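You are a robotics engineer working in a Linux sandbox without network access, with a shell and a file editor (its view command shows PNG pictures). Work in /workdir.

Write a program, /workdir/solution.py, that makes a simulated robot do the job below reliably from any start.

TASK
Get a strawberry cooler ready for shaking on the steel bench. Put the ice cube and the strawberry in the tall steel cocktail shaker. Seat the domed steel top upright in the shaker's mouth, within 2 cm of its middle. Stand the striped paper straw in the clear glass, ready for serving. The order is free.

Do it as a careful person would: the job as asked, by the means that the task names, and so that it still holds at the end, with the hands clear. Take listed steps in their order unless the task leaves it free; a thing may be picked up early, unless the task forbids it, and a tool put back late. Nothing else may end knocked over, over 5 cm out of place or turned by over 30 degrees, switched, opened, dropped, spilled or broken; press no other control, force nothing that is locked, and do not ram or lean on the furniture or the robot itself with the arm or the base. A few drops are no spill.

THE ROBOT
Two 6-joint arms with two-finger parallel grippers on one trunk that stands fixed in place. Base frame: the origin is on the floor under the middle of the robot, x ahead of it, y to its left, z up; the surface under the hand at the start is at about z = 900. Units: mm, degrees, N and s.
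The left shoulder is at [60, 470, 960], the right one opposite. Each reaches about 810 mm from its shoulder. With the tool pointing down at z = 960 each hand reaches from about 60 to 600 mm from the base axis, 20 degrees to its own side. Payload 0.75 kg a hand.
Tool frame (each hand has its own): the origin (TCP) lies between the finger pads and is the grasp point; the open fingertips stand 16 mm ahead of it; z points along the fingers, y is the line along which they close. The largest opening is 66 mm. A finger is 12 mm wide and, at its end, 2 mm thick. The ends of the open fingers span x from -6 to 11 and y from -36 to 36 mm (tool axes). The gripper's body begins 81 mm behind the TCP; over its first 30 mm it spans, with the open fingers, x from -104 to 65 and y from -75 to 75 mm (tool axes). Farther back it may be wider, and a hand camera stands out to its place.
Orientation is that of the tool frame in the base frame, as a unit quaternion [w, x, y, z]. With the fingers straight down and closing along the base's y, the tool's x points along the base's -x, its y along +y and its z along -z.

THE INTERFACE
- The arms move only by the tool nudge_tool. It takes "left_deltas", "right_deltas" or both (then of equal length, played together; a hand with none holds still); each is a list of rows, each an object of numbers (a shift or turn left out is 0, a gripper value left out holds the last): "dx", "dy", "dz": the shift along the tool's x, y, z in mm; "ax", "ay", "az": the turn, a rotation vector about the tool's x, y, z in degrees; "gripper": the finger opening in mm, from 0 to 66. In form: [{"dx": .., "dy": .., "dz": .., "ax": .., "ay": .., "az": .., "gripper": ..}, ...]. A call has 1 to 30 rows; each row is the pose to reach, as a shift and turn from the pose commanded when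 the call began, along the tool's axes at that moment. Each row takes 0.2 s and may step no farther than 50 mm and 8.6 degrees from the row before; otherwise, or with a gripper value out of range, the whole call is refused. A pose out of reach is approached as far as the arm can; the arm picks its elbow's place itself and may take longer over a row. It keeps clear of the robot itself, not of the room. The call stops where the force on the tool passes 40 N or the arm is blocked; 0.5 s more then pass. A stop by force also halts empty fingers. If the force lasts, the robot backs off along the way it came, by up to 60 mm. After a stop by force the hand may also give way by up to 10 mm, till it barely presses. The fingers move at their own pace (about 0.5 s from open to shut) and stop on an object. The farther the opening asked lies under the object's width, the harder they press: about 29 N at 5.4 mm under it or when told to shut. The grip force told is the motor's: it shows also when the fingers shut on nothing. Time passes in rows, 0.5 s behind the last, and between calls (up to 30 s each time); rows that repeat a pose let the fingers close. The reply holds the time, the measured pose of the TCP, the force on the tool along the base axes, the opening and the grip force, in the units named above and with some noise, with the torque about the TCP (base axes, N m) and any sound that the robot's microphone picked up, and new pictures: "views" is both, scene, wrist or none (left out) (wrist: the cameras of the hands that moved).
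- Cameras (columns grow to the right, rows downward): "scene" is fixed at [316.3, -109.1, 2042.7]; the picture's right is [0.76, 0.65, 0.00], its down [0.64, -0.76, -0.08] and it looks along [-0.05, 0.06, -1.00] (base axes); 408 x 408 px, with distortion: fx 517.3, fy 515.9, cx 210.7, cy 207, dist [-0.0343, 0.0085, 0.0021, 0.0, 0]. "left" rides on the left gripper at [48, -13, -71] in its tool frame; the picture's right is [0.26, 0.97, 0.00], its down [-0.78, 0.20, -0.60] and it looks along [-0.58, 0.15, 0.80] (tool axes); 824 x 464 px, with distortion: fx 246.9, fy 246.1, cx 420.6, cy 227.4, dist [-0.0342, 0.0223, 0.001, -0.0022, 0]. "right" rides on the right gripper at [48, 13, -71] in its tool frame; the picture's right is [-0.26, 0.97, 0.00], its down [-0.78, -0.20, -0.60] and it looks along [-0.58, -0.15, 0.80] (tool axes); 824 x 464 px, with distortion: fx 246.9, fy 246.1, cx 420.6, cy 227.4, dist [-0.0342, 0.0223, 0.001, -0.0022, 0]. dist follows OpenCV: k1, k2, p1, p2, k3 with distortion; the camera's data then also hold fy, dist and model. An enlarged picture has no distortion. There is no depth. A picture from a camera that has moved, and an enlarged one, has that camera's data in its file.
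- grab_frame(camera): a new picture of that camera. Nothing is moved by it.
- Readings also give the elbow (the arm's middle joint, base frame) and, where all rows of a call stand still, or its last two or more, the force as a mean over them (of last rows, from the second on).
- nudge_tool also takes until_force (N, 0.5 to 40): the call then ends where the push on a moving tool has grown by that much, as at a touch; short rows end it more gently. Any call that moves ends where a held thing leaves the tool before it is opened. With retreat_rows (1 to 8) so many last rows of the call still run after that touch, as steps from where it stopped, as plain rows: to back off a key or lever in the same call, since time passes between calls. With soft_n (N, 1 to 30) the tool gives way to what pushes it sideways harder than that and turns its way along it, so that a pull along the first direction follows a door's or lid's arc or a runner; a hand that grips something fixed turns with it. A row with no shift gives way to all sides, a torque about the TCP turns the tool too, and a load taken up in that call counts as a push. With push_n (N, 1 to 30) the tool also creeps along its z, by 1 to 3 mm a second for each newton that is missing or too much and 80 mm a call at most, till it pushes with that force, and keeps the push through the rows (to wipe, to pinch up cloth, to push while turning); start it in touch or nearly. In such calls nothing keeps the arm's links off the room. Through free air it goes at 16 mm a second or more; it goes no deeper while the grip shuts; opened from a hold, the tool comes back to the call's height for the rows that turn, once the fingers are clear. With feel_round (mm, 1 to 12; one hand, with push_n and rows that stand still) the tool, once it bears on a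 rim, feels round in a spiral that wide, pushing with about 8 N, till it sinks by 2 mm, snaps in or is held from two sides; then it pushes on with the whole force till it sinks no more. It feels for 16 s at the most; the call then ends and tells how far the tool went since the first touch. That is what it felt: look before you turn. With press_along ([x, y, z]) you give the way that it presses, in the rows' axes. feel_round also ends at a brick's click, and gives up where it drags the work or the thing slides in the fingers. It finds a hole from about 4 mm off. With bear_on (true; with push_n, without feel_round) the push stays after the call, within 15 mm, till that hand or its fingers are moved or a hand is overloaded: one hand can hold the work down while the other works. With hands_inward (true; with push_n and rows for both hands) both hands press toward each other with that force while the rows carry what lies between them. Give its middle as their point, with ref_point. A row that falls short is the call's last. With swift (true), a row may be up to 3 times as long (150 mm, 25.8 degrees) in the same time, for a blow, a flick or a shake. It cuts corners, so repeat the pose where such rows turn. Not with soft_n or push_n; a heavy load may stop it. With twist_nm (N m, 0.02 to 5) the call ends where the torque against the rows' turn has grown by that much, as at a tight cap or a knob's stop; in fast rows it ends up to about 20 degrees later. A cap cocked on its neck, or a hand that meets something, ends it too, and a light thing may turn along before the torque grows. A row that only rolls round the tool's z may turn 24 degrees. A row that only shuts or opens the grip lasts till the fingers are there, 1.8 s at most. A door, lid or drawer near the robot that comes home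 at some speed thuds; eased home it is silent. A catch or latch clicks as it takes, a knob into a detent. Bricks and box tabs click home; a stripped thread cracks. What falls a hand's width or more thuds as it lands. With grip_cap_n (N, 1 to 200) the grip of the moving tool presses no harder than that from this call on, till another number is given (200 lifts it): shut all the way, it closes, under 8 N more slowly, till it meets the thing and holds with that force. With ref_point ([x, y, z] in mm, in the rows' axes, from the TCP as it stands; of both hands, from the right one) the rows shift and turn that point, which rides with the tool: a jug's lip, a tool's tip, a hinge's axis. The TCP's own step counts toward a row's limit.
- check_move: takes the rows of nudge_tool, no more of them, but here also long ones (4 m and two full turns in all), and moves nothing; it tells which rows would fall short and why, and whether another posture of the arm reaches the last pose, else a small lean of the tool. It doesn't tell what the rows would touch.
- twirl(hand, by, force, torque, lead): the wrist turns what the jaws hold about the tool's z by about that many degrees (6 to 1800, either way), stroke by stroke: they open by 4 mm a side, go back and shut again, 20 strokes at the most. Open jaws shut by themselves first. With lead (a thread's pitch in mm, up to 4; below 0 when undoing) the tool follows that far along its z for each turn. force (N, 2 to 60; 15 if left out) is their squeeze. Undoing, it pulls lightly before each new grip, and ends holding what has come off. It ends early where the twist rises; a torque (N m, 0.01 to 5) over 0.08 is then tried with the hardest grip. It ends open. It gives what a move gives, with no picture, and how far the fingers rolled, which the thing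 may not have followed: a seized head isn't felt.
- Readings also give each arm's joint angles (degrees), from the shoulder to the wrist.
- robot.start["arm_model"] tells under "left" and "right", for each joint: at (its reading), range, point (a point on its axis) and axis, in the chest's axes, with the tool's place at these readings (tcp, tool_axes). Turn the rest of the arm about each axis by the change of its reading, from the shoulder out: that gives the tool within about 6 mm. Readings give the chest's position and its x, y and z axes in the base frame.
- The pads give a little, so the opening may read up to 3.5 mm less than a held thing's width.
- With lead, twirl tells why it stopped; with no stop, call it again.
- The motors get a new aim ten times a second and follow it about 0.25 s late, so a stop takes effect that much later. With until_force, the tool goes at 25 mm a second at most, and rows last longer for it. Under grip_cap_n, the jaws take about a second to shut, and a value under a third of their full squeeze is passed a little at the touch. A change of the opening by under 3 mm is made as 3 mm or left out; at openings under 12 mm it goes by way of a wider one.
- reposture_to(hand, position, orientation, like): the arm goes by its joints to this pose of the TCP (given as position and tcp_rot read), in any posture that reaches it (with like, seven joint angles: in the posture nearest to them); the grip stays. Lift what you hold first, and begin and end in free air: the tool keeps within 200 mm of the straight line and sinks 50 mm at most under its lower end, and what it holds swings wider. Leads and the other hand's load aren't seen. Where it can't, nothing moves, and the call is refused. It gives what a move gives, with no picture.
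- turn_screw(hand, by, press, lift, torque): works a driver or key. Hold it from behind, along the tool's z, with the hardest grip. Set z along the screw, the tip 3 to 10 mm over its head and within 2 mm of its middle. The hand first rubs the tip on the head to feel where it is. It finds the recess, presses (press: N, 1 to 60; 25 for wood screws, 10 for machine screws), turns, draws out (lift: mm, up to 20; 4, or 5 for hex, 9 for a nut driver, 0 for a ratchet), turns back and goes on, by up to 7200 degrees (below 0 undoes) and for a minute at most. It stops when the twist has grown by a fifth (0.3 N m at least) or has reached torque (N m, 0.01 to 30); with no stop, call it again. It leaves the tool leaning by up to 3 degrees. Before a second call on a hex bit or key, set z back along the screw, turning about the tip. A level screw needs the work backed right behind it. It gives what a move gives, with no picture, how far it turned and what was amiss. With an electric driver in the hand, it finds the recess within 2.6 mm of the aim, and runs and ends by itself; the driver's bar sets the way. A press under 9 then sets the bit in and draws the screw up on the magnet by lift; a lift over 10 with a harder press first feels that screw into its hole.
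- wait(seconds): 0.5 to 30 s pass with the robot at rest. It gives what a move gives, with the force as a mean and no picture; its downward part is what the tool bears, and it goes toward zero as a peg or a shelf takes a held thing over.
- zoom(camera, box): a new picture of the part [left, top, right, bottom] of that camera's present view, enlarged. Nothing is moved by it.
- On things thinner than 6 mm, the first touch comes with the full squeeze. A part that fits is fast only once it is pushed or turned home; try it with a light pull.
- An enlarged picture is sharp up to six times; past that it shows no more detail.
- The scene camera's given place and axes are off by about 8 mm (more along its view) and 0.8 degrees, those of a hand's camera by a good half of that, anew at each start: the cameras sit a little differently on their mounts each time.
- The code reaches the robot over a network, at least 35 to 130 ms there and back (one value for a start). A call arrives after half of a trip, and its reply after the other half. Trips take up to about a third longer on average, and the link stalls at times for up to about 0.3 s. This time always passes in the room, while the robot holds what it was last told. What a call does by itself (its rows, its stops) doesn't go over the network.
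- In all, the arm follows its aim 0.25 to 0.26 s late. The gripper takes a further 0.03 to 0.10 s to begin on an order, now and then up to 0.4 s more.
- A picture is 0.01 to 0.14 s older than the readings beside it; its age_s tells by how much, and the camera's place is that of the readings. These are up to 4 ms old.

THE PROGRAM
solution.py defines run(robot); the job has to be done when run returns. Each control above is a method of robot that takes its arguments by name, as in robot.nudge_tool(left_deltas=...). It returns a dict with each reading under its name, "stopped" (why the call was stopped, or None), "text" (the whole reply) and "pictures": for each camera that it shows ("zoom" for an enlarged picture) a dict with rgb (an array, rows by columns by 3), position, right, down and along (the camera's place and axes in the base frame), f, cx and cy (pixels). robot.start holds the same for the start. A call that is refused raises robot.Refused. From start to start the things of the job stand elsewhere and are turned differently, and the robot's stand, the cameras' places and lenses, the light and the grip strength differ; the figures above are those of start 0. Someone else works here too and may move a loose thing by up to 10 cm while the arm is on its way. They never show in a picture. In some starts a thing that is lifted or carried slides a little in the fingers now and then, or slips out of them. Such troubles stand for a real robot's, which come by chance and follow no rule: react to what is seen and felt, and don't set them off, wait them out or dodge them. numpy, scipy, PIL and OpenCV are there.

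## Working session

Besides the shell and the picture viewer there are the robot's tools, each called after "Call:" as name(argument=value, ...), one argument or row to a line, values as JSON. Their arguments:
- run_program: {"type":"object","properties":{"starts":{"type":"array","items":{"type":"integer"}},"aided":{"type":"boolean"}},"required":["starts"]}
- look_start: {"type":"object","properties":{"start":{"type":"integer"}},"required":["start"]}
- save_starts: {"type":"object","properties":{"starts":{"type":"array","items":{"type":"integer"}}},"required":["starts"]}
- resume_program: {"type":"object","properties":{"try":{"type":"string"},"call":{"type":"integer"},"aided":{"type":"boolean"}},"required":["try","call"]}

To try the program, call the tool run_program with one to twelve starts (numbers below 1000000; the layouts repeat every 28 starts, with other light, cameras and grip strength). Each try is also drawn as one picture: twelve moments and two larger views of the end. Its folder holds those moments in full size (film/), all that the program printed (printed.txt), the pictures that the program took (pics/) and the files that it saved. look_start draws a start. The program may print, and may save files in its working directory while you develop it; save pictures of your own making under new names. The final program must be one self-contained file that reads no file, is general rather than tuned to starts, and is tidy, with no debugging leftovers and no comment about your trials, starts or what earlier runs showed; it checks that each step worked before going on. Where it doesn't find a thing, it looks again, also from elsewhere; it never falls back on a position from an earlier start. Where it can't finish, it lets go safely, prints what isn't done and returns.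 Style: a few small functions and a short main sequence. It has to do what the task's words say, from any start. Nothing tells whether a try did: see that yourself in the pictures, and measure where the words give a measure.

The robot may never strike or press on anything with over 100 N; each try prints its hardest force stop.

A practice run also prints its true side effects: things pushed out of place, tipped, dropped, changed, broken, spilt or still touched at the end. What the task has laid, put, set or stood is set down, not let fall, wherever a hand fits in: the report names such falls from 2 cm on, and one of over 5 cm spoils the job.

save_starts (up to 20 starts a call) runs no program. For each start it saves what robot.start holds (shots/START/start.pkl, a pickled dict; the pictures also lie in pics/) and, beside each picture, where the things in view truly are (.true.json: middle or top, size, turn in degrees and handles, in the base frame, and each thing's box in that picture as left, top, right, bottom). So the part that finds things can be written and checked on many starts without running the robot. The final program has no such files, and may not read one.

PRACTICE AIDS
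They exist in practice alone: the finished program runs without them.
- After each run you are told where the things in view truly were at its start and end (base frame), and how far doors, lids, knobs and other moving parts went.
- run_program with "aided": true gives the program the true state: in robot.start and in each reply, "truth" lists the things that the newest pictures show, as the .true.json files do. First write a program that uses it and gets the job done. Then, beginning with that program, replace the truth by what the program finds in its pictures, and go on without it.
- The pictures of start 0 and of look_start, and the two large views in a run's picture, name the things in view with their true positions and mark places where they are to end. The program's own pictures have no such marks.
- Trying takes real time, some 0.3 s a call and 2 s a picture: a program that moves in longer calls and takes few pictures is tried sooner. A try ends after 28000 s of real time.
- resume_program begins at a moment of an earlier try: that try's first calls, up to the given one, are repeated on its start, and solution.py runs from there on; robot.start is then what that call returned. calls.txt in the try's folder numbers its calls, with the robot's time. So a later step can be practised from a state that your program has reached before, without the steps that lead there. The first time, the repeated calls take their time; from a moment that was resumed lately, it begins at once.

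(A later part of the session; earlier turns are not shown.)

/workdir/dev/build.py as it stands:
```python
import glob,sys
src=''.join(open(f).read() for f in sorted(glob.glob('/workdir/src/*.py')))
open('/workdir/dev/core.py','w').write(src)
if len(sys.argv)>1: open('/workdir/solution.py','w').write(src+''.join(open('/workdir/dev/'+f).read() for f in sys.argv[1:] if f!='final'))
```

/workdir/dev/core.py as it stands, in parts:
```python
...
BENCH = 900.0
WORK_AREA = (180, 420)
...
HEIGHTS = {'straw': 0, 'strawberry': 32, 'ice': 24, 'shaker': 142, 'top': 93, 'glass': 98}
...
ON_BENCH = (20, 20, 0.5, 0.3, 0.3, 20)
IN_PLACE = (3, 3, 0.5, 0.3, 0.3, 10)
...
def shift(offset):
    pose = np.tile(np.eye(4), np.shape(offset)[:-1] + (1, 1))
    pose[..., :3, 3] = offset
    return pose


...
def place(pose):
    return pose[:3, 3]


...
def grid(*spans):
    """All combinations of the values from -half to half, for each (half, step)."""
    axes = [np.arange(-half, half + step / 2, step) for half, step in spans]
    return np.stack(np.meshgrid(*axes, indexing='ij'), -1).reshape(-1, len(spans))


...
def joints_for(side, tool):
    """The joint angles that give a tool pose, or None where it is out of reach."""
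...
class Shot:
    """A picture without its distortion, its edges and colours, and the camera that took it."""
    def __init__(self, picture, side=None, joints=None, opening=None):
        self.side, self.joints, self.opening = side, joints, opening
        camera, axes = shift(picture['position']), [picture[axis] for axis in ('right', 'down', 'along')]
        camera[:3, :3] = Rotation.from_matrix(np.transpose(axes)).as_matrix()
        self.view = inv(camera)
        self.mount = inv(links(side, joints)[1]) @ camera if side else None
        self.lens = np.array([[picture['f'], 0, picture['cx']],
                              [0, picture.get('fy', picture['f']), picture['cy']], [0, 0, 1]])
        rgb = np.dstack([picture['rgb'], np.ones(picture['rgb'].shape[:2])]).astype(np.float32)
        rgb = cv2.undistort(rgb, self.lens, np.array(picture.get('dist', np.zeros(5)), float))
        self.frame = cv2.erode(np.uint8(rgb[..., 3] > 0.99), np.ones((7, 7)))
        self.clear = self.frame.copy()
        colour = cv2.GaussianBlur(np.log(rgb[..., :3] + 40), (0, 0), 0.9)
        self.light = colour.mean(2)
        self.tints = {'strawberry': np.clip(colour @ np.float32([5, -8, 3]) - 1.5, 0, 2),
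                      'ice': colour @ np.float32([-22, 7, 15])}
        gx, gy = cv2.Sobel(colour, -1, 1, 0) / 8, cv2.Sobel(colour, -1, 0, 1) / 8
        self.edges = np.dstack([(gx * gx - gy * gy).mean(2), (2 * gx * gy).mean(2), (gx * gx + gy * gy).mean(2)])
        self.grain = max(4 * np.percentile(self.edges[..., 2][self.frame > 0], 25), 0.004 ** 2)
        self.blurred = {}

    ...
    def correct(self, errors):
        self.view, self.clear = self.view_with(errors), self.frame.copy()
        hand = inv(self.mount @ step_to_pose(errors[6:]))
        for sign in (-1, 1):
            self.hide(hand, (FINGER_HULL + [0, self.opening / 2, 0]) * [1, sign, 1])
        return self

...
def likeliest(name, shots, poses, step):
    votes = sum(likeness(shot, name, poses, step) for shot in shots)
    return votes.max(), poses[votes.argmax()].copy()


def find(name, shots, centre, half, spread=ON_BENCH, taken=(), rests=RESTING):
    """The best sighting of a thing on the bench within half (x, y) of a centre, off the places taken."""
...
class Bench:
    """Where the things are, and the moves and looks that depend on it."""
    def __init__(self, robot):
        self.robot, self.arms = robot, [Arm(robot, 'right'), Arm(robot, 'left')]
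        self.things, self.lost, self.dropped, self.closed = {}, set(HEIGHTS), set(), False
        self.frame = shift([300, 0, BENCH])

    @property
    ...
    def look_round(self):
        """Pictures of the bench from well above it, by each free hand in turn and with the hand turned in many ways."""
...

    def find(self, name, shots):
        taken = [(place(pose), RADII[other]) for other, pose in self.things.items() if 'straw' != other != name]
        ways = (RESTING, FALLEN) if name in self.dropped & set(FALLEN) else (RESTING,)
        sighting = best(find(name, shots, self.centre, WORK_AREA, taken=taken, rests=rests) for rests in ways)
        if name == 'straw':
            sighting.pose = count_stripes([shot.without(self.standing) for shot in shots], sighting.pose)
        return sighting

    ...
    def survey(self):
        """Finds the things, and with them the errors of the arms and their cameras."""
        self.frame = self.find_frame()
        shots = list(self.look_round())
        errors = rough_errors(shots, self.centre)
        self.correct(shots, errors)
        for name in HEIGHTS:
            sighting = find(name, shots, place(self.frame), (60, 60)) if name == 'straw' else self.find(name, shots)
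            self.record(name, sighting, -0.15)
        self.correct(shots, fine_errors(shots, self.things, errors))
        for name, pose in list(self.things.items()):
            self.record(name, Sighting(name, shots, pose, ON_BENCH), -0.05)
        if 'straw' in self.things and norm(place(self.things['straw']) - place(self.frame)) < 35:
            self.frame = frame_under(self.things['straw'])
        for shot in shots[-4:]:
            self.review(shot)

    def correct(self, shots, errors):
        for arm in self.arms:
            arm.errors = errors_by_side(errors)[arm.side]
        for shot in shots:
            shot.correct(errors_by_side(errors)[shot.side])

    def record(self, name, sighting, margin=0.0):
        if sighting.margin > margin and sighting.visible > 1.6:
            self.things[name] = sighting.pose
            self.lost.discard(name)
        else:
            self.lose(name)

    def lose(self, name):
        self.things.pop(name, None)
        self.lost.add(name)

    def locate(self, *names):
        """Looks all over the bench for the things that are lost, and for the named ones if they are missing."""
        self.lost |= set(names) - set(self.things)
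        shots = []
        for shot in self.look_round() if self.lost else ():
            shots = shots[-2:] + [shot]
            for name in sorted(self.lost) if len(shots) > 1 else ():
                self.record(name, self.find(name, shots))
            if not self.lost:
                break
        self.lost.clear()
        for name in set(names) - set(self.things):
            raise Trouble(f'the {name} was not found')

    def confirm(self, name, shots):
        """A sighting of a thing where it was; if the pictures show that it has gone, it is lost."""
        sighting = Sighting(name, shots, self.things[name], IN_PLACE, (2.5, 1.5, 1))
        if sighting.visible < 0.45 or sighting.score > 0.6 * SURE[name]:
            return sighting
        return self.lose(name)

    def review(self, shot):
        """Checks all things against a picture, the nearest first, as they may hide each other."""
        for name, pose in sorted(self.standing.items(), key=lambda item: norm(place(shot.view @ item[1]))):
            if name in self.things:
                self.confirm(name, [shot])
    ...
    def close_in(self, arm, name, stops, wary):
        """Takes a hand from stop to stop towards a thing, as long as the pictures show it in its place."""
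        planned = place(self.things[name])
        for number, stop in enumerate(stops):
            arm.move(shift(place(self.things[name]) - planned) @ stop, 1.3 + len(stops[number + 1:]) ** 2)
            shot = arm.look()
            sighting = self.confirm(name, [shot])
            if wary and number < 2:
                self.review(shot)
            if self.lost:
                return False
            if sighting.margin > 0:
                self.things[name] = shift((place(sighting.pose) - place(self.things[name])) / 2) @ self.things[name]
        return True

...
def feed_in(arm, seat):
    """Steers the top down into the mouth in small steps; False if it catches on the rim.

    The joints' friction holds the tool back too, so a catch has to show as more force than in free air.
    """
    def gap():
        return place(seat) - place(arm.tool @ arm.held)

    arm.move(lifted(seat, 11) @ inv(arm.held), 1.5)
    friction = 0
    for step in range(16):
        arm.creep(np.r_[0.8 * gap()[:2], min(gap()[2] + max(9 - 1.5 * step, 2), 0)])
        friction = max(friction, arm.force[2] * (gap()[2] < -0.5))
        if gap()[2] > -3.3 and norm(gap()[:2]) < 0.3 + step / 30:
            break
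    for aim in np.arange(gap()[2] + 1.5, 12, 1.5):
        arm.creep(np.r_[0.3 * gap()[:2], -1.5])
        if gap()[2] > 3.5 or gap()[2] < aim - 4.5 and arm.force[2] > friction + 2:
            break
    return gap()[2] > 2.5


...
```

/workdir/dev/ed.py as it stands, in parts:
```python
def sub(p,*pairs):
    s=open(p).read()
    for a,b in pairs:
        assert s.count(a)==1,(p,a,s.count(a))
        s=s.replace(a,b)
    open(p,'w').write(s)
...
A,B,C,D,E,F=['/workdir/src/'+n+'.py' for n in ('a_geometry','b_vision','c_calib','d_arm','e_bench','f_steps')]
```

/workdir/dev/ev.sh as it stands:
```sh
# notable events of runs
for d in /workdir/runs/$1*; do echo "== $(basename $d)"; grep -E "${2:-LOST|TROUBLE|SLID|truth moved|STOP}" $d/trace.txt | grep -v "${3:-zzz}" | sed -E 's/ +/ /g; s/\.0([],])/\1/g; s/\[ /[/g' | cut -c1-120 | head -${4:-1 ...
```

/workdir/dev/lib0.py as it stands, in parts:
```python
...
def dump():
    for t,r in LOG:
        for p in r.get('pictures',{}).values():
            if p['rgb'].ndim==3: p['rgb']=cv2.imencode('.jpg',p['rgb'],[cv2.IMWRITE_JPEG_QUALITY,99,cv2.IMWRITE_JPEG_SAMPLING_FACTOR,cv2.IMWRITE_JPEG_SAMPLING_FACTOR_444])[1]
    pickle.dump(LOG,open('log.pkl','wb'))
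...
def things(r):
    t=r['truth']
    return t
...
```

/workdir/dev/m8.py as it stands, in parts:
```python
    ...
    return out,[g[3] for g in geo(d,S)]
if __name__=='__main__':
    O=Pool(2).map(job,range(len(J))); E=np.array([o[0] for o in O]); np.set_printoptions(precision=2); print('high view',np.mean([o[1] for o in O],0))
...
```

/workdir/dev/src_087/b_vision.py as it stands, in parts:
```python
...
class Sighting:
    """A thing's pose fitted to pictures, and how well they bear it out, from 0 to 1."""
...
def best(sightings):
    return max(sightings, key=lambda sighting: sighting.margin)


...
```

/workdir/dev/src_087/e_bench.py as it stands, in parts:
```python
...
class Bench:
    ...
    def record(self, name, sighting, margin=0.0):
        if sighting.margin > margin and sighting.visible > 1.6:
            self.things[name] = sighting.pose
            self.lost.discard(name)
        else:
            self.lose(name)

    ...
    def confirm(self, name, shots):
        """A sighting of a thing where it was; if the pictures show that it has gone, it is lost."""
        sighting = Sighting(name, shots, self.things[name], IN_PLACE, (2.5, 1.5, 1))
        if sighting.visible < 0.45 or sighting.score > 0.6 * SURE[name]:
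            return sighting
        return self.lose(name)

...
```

View /workdir/dev/zs.png

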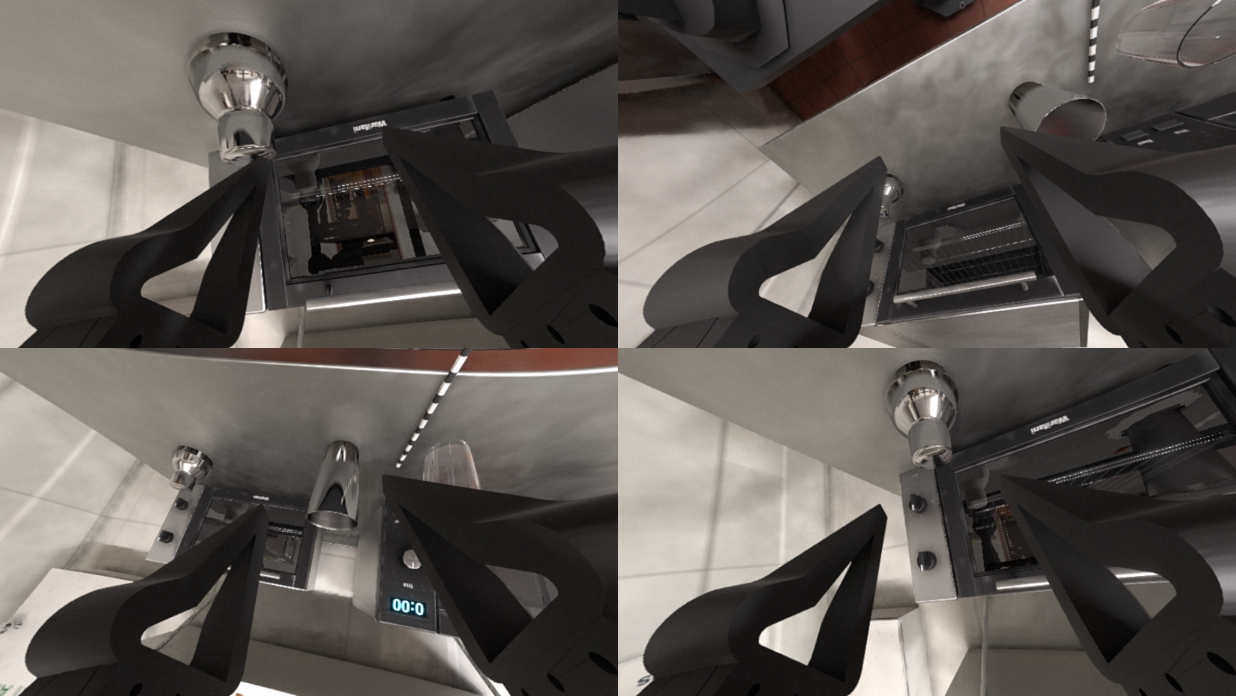

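Call:
run_program(
  starts=[3010,3011,3014],
  aided=true,
)

```text
start 3010: the program ran to its end; ended at 488 s after 251 calls; force stops 0; side effects: none; picture: runs/088_start3010/film.png
truly, at the start (base frame, mm): ice cube middle [389.0, -231.0, 912.0], turned -56.0 degrees; cocktail shaker middle [418.0, -54.0, 971.0], turned -119.0 degrees; hulled strawberry middle [311.0, -54.0, 916.0], turned -57.0 degrees; shaker top middle [476.0, -331.0, 946.0], turned -56.0 degrees; paper straw middle [334.0, 53.0, 904.0], turned -89.0 degrees; water glass top [388.0, 115.0, 912.0], turned 5.0 degrees; probe thermometer middle [444.0, 449.0, 909.0], turned -89.0 degrees; microwave door middle [558.0, 366.0, 1051.0], turned to 0.0 degrees (shut 0.0, open 100.0); mini oven temperature dial middle [602.0, -491.0, 1093.0], turned to 0.0 degrees (shut 0.0, open 270.0); mini oven timer dial middle [602.0, -491.0, 994.0], turned to 0.0 degrees (shut 0.0, open 270.0); mini oven door middle [614.0, -270.0, 1044.0], turned to -0.0 degrees (shut 0.0, open 88.0); water glass middle [388.0, 115.0, 949.0], turned 5.0 degrees; microwave time dial middle [535.0, 122.0, 1057.0], turned to 0.0 degrees (shut 0.0, open 330.0)
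truly, at the end (base frame, mm): cocktail shaker middle [419.0, -54.0, 971.0], turned -118.0 degrees; shaker top middle [418.0, -54.0, 1079.0], turned -48.0 degrees; paper straw middle [365.0, 135.0, 999.0], turned 67.0 degrees; water glass top [388.0, 115.0, 912.0], turned 5.0 degrees; probe thermometer middle [444.0, 449.0, 909.0], turned -89.0 degrees; microwave door middle [558.0, 366.0, 1051.0], turned to 0.0 degrees (shut 0.0, open 100.0); mini oven temperature dial middle [602.0, -491.0, 1093.0], turned to 0.0 degrees (shut 0.0, open 270.0); water glass middle [388.0, 115.0, 949.0], turned 5.0 degrees; mini oven timer dial middle [602.0, -491.0, 994.0], turned to 0.0 degrees (shut 0.0, open 270.0); mini oven door middle [614.0, -270.0, 1044.0], turned to -0.0 degrees (shut 0.0, open 88.0); microwave time dial middle [535.0, 122.0, 1057.0], turned to 0.0 degrees (shut 0.0, open 330.0)
truly, parts that move: microwave door turns from 0 (shut) to 100 (open) degrees: 0 at the start, 0 to 0 on the way, 0 at the end; mini oven temperature dial turns from 0 (shut) to 270 (open) degrees: 0 at the start, 0 to 0 on the way, 0 at the end; mini oven timer dial turns from 0 (shut) to 270 (open) degrees: 0 at the start, 0 to 0 on the way, 0 at the end; mini oven door turns from 0 (shut) to 88 (open) degrees: -0 at the start, -0 to -0 on the way, -0 at the end; microwave time dial turns from 0 (shut) to 330 (open) degrees: 0 at the start, 0 to 0 on the way, 0 at the end; microwave start button slides from 0 (shut) to 2 (open) mm: -0 at the start, -0 to -0 on the way, -0 at the end; microwave stop button slides from 0 (shut) to 2 (open) mm: -0 at the start, -0 to -0 on the way, -0 at the end; microwave turntable turns from 0 (shut) to 90 (open) degrees: 0 at the start, 0 to 0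 on the way, 0 at the end

start 3011: the program ran to its end; ended at 507 s after 258 calls; force stops 0; side effects: none; picture: runs/088_start3011/film.png
truly, at the start (base frame, mm): ice cube middle [474.0, -166.0, 912.0], turned 19.0 degrees; cocktail shaker middle [500.0, -78.0, 971.0], turned 14.0 degrees; hulled strawberry middle [412.0, -75.0, 916.0], turned -174.0 degrees; shaker top middle [380.0, -217.0, 946.0], turned -177.0 degrees; paper straw middle [383.0, 17.0, 904.0], turned -93.0 degrees; water glass top [444.0, 127.0, 912.0], turned -15.0 degrees; probe thermometer middle [516.0, 407.0, 909.0], turned -93.0 degrees; mini oven temperature dial middle [620.0, -540.0, 1093.0], turned to 0.0 degrees (shut 0.0, open 270.0); mini oven timer dial middle [620.0, -540.0, 994.0], turned to 0.0 degrees (shut 0.0, open 270.0); microwave door middle [625.0, 318.0, 1051.0], turned to 0.0 degrees (shut 0.0, open 100.0); mini oven door middle [644.0, -321.0, 1044.0], turned to -0.0 degrees (shut 0.0, open 88.0); water glass middle [444.0, 127.0, 949.0], turned -15.0 degrees
truly, at the end (base frame, mm): cocktail shaker middle [500.0, -77.0, 971.0], turned 13.0 degrees; shaker top middle [500.0, -77.0, 1078.0], turned -148.0 degrees; paper straw middle [429.0, 153.0, 998.0], turned 23.0 degrees; water glass top [444.0, 127.0, 912.0], turned -15.0 degrees; probe thermometer middle [516.0, 407.0, 909.0], turned -93.0 degrees; microwave door middle [625.0, 318.0, 1051.0], turned to 0.0 degrees (shut 0.0, open 100.0); water glass middle [444.0, 127.0, 949.0], turned -15.0 degrees; mini oven temperature dial middle [620.0, -540.0, 1093.0], turned to 0.0 degrees (shut 0.0, open 270.0); mini oven door middle [644.0, -321.0, 1044.0], turned to -0.0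 degrees (shut 0.0, open 88.0); mini oven timer dial middle [620.0, -540.0, 994.0], turned to 0.0 degrees (shut 0.0, open 270.0)
truly, parts that move: mini oven temperature dial turns from 0 (shut) to 270 (open) degrees: 0 at the start, 0 to 0 on the way, 0 at the end; mini oven timer dial turns from 0 (shut) to 270 (open) degrees: 0 at the start, 0 to 0 on the way, 0 at the end; microwave door turns from 0 (shut) to 100 (open) degrees: 0 at the start, 0 to 0 on the way, 0 at the end; mini oven door turns from 0 (shut) to 88 (open) degrees: -0 at the start, -0 to -0 on the way, -0 at the end; microwave time dial turns from 0 (shut) to 330 (open) degrees: 0 at the start, 0 to 0 on the way, 0 at the end; microwave start button slides from 0 (shut) to 2 (open) mm: -0 at the start, -0 to -0 on the way, -0 at the end; microwave stop button slides from 0 (shut) to 2 (open) mm: -0 at the start, -0 to -0 on the way, -0 at the end; microwave turntable turns from 0 (shut) to 90 (open) degrees: 0 at the start, 0 to 0 on the way, 0 at the end

start 3014: the program ran to its end; ended at 603 s after 306 calls; force stops 0; side effects: none; picture: runs/088_start3014/film.png
truly, at the start (base frame, mm): ice cube middle [363.0, -318.0, 912.0], turned -47.0 degrees; cocktail shaker middle [542.0, -103.0, 971.0], turned -95.0 degrees; hulled strawberry middle [469.0, -82.0, 916.0], turned 92.0 degrees; shaker top middle [470.0, -216.0, 946.0], turned -175.0 degrees; paper straw middle [412.0, 1.0, 904.0], turned -96.0 degrees; water glass top [555.0, 134.0, 912.0], turned 76.0 degrees; mini oven temperature dial middle [614.0, -570.0, 1093.0], turned to 0.0 degrees (shut 0.0, open 270.0); probe thermometer middle [568.0, 382.0, 909.0], turned -96.0 degrees; mini oven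 timer dial middle [614.0, -570.0, 994.0], turned to 0.0 degrees (shut 0.0, open 270.0); mini oven door middle [652.0, -353.0, 1044.0], turned to -0.0 degrees (shut 0.0, open 88.0); microwave door middle [671.0, 286.0, 1051.0], turned to 0.0 degrees (shut 0.0, open 100.0)
truly, at the end (base frame, mm): cocktail shaker middle [536.0, -127.0, 971.0], turned -94.0 degrees; shaker top middle [536.0, -127.0, 1078.0], turned 157.0 degrees; paper straw middle [526.0, 141.0, 998.0], turned 85.0 degrees; water glass top [555.0, 134.0, 912.0], turned 76.0 degrees; probe thermometer middle [568.0, 382.0, 909.0], turned -96.0 degrees; mini oven temperature dial middle [614.0, -570.0, 1093.0], turned to 0.0 degrees (shut 0.0, open 270.0); mini oven door middle [652.0, -353.0, 1044.0], turned to -0.0 degrees (shut 0.0, open 88.0); mini oven timer dial middle [614.0, -570.0, 994.0], turned to 0.0 degrees (shut 0.0, open 270.0)
truly, parts that move: mini oven temperature dial turns from 0 (shut) to 270 (open) degrees: 0 at the start, 0 to 0 on the way, 0 at the end; mini oven timer dial turns from 0 (shut) to 270 (open) degrees: 0 at the start, 0 to 0 on the way, 0 at the end; mini oven door turns from 0 (shut) to 88 (open) degrees: -0 at the start, -0 to -0 on the way, -0 at the end; microwave door turns from 0 (shut) to 100 (open) degrees: 0 at the start, 0 to 0 on the way, 0 at the end; microwave time dial turns from 0 (shut) to 330 (open) degrees: 0 at the start, 0 to 0 on the way, 0 at the end; microwave start button slides from 0 (shut) to 2 (open) mm: -0 at the start, -0 to -0 on the way, -0 at the end; microwave stop button slides from 0 (shut) to 2 (open) mm: -0 at the start, -0 to -0 on the way, -0 at the end; microwave turntable turns from 0 (shut) to 90 (open) degrees: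 0 at the start, 0 to 0 on the way, 0 at the end
```

```bash
cd /workdir && cat > dev/replay.py <<'E'
import sys,glob,json,pickle,types,cv2,numpy as np
sys.path.insert(0,'/workdir/dev')
from core import *
np.set_printoptions(suppress=True,precision=1,linewidth=200)
def load(run,twin):
    L=pickle.load(open(f'/workdir/runs/{twin}/log.pkl','rb')); mounts={}
    for s in L['shots']:
        if s['side'] and s['side'] not in mounts:
            mounts[s['side']]=Shot(dict(s['pic'],rgb=cv2.imdecode(s['pic']['rgb'],1)),s['side'],s['joints'],66).mount
    def shot(n):
        f,=glob.glob(f'/workdir/runs/{run}/pics/{n:03d}_*.json'); side=f[:-5].split('_')[-1]; j=json.load(open(f))
        j['rgb']=cv2.imread(f[:-4]+'png')[...,::-1]; j.setdefault('f',j.get('fx'))
        cam=shift(j['position']); cam[:3,:3]=Rotation.from_matrix(np.transpose([j[a] for a in('right','down','along')])).as_matrix()
        s=Shot(j,side,joints_for(side,cam@inv(mounts[side])),66); s.id=n; return s
    ids=sorted(int(f.split('/')[-1][:-5].split('_')[0]) for f in glob.glob(f'/workdir/runs/{run}/pics/*t.json'))
    return L,shot,[i for i in ids if i]
if __name__=='__main__':
    L,shot,ids=load('087_start3010','088_start3010'); print(ids[:18])
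    b=Bench(types.SimpleNamespace(start=L['start'])); b.find_frame=lambda:L['frame']
    b.look_round=lambda:[shot(i).correct(np.zeros(12)) for i in ids[:16]]
    b.survey(); print({n:place(p) for n,p in b.things.items()}); E={a.side:a.errors for a in b.arms}
    pickle.dump((b.things,b.frame,E),open('/workdir/dev/r3010.pkl','wb'))
    b.lose('top'); S=[]
    for i in [i for i in ids if 136<=i<=184]:
        s=shot(i); S.append(s.correct(E[s.side])); r=b.find('top',S[-3:]); q=b.find('top',S[-1:])
        print(i,s.side,'3:',place(r.pose)[:2],'%.2f v%.2f'%(r.score,r.visible),'  1:',place(q.pose)[:2],'%.2f v%.2f'%(q.score,q.visible))
E
python3 dev/replay.py; sh dev/ev.sh 088 "LOST|TROUBLE|SLID|truth moved shaker|STOP|feed_in" zzz 12
```

```text
[4, 6, 9, 12, 14, 17, 19, 24, 28, 31, 33, 36, 38, 41, 43, 48, 54, 57]
{'straw': array([330.9,  55.2, 904.6]), 'strawberry': array([308.3, -51.5, 900.2]), 'ice': array([ 387.3, -227.6,  900.8]), 'shaker': array([415.3, -51.7, 900.8]), 'top': array([ 475.1, -326.7,  899.6]), 'glass': array([385.4, 118. , 900.9])}
136 right 3: [ 472.  -327.7] 0.63 v0.98   1: [ 472.  -327.7] 0.63 v0.98
138 right 3: [ 471.9 -327.5] 0.40 v1.62   1: [ 488.8 -391.3] 0.49 v0.96
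140 right 3: [ 472.  -327.5] 0.27 v2.62   1: [ 491.8 -402.6] 0.57 v0.53
142 right 3: [ 492.6 -403.2] 0.33 v1.81   1: [567.4 130.3] 0.33 v1.00
145 right 3: [ 495.6 -405.3] 0.53 v0.84   1: [487.4 -37.4] 0.29 v0.99
147 right 3: [ 482.8 -393.2] 0.44 v1.36   1: [ 482.  -392.9] 0.48 v1.00
149 right 3: [ 482.6 -393.5] 0.36 v2.00   1: [ 489.1 -402.7] 0.48 v1.00
152 right 3: [ 482.6 -393.5] 0.36 v2.00   1: [435.4 289.8] 0.31 v1.00
154 right 3: [ 495.3 -404.7] 0.50 v1.51   1: [ 493.5 -402.4] 0.67 v0.54
158 right 3: [492.9 234. ] 0.21 v2.56   1: [309.7  52.6] 0.25 v1.00
161 left 3: [588.6 272.2] 0.22 v2.00   1: [588.2 272.7] 0.27 v1.00
163 left 3: [ 480.9 -389.4] 0.50 v0.95   1: [ 480.9 -389.4] 0.50 v0.95
166 left 3: [586.6 273. ] 0.28 v1.58   1: [ 482.9 -524.8] 0.30 v1.00
168 left 3: [576.4 253.9] 0.30 v1.29   1: [591.1 244.7] 0.37 v0.70
170 left 3: [576.2 254.3] 0.26 v1.48   1: [ 553.5 -266.2] 0.39 v1.00
172 left 3: [ 551.9 -263.5] 0.34 v2.00   1: [ 490.6 -388.8] 0.39 v1.00
175 left 3: [ 491.2 -394. ] 0.46 v1.49   1: [ 491.2 -394.5] 0.63 v0.47
178 left 3: [ 489.  -392.3] 0.43 v1.99   1: [ 492.1 -396.2] 0.66 v0.50
184 right 3: [ 493.8 -406.2] 0.50 v1.88   1: [ 493.5 -405.9] 0.49 v1.00
== 088_start3010
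[109 250s] LOST top [36] score 0.06 vis 0.73 err [62.5 -15.6 0.5]
[174 356s] feed_in True [-1. -0.7 3.7] true [1. 0. 114.] tilts y19 1 1
== 088_start3011
[82 207s] LOST strawberry [28] score 0.05 vis 1.00 err [67.8 70.1 -0. ]
[182 376s] feed_in True [-0. -0.5 2.9] true [-1. 1. 114.] tilts y19 1 0
== 088_start3014
[55 158s] SLID ice [0.3 4.7 -2.7] in tool [-0.8 3.4 4.1] tilt 19 grip 23.50 8.60
[80 207s] LOST strawberry [27] score 0.06 vis 1.00 err [67.2 12.7 -0.2]
[180 379s] feed_in False [0.3 0.2 2.4] true [-1. -1. 114.] tilts y5 1 0
[181 380s] truth moved shaker [542, -103, 971] [532, -128, 972] 3
[182 386s] truth moved shaker [532, -128, 972] [536, -127, 971] 0
[192 399s] LOST shaker [56, 58, 60] score 0.25 vis 2.14 err [-0.2 20.3 14.9]
[227 463s] feed_in True [0. -0.1 2.8] true [-1. 0. 115.] tilts y21 1 0
```

```bash
cd /workdir/dev && python3 - <<'E'
from ed import *
sub(F,('    return gap()[2] > 2.5\n','    return gap()[2] > 1.2\n'))
sub(E,('''        self.things, self.lost, self.dropped, self.closed = {}, set(HEIGHTS), set(), False
        self.frame = shift([300, 0, BENCH])
''','''        self.things, self.lost, self.dropped, self.found_again = {}, set(HEIGHTS), set(), set()
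        self.frame, self.closed = shift([300, 0, BENCH]), False
'''),
('''    def find(self, name, shots):
''','''    def find(self, name, shots, centre, half=WORK_AREA):
'''),
("best(find(name, shots, self.centre, WORK_AREA, taken=taken, rests=rests) for rests in ways)","best(find(name, shots, centre, half, taken=taken, rests=rests) for rests in ways)"),
('''            sighting = find(name, shots, place(self.frame), (60, 60)) if name == 'straw' else self.find(name, shots)
            self.record(name, sighting, -0.15)
''','''            sighting = (find(name, shots, place(self.frame), (60, 60)) if name == 'straw'
                        else self.find(name, shots, self.centre))
            self.record(name, sighting, -0.15)
'''),
('''        shots = []
        for shot in self.look_round() if self.lost else ():
''','''        self.found_again |= self.lost
        shots = []
        for shot in self.look_round() if self.lost else ():
'''),
("self.record(name, self.find(name, shots))","self.record(name, self.find(name, shots, self.centre))"),
('''        """A sighting of a thing where it was; if the pictures show that it has gone, it is lost."""
        sighting = Sighting(name, shots, self.things[name], IN_PLACE, (2.5, 1.5, 1))
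''','''        """A sighting of a thing where it was; if the pictures show that it has gone, it is lost.

        A thing that was found again may have been seen only from afar, so it is also sought close by.
        """
        sighting = Sighting(name, shots, self.things[name], IN_PLACE, (2.5, 1.5, 1))
        if sighting.margin < 0 and name in self.found_again:
            nearby = self.find(name, shots, place(self.things[name]), (30, 30))
            if nearby.margin > 0:
                sighting, self.things[name] = nearby, nearby.pose
'''),
('''            if self.lost:
                return False
''','''            if self.lost or norm(place(self.things[name]) - planned) > 8:
                return False
'''))
E
grep -n "peaks" /workdir/src/b_vision.py | head
```

```text
175:        peaks = offsets[1:-1] + (after - before) / (4 * here - 2 * before - 2 * after + 1e-12)
177:        merit = good * (np.abs(peaks) <= reach) * here ** 0.2 / (1 + (peaks / reach) ** 2)
181:        self.pixels = (pixels + np.take_along_axis(peaks, merit.argmax(1)[:, None], 1) * normals)[found]
234:    peaks = [likeliest(name, shots, cell @ (shift(spot) @ turn(UP * towards) @ turn([0, tilt, 0])), 2.5)
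236:    peaks = sorted((peak for peak in peaks if all(norm(place(peak[1]) - spot) > RADII[name] + radius - 12
238:    enough = peaks[0][0] - 0.15 * len(shots)
239:    return best(Sighting(name, shots, pose, spread) for votes, pose in peaks[:6] if votes >= enough)
264:    peaks = sorted((shifted(pose, half, rise, 2) for pose in tilted(guess, tilt, 4)), key=lambda peak: -peak[0])
265:    return max((narrowed(pose) for _, pose in peaks[:6]), key=lambda sighting: sighting.score)
```

```bash
cd /workdir/dev && python3 - <<'E'
from ed import *
sub(E,('''    def find(self, name, shots, centre, half=WORK_AREA):
''','''    def find(self, name, shots):
'''),
("best(find(name, shots, centre, half, taken=taken, rests=rests) for rests in ways)","best(find(name, shots, self.centre, WORK_AREA, taken=taken, rests=rests) for rests in ways)"),
('''            sighting = (find(name, shots, place(self.frame), (60, 60)) if name == 'straw'
                        else self.find(name, shots, self.centre))
''','''            sighting = find(name, shots, place(self.frame), (60, 60)) if name == 'straw' else self.find(name, shots)
'''),
("self.record(name, self.find(name, shots, self.centre))","self.record(name, self.find(name, shots))"),
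('''            nearby = self.find(name, shots, place(self.things[name]), (30, 30))
''','''            poses = shift(grid((20, 2.5), (20, 2.5), (0, 1))) @ self.things[name]
            nearby = Sighting(name, shots, likeliest(name, shots, poses, 2.5)[1], ON_BENCH)
'''),
('sighting.visible > 1.6','sighting.visible > 1.3'))
E
cd /workdir; python3 dev/build.py; diff dev/src_087/e_bench.py src/e_bench.py | grep -c '^>' ; cat > dev/r2.py <<'E'
from replay import *
L,shot,ids=load('087_start3010','088_start3010')
b=Bench(types.SimpleNamespace(start=L['start'])); b.things,b.frame,E=pickle.load(open('/workdir/dev/r3010.pkl','rb')); b.lost=set(); b.found_again={'top'}
for g in ([489,-392.3],[482.8,-393.2],[475,-327]):
    b.things['top']=shift([*g,900]); s=shot(184).correct(E['right']); r=b.confirm('top',[s]); print(g,r and (place(r.pose),r.score))
E
cd dev; python3 r2.py
```

```text
14
[489, -392.3] (array([ 493.1, -406.5,  900.1]), np.float64(0.4709826515780555))
[482.8, -393.2] (array([ 497.6, -406.8,  900.3]), np.float64(0.479380659842759))
[475, -327] (array([ 475.5, -327. ,  900. ]), np.float64(0.1334746273271009))
```

```bash
cd /workdir && for p in "05[3-6]" "08[18]"; do cat runs/${p}_*/trace.txt | grep -E "confirm top \[[0-9]+\]" | awk '{for(i=1;i<NF;i++) if($i=="score") print $(i+1)}' | sort -n | awk '{a[NR]=$1} END{print NR,a[1],a[int(NR*.1)+1],a[int(NR/2)],a[NR]}'; done; python3 dev/build.py final && awk 'length>120' solution.py | wc -l; cp solution.py dev/final_089.py; rm -rf dev/src_089; cp -r src dev/src_089; md5sum solution.py
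```

```text
64 0.31 0.45 0.59 0.77
45 0.36 0.44 0.55 0.84
0
5cf6a1721e66efc9656521247d81a6ba  solution.py
```

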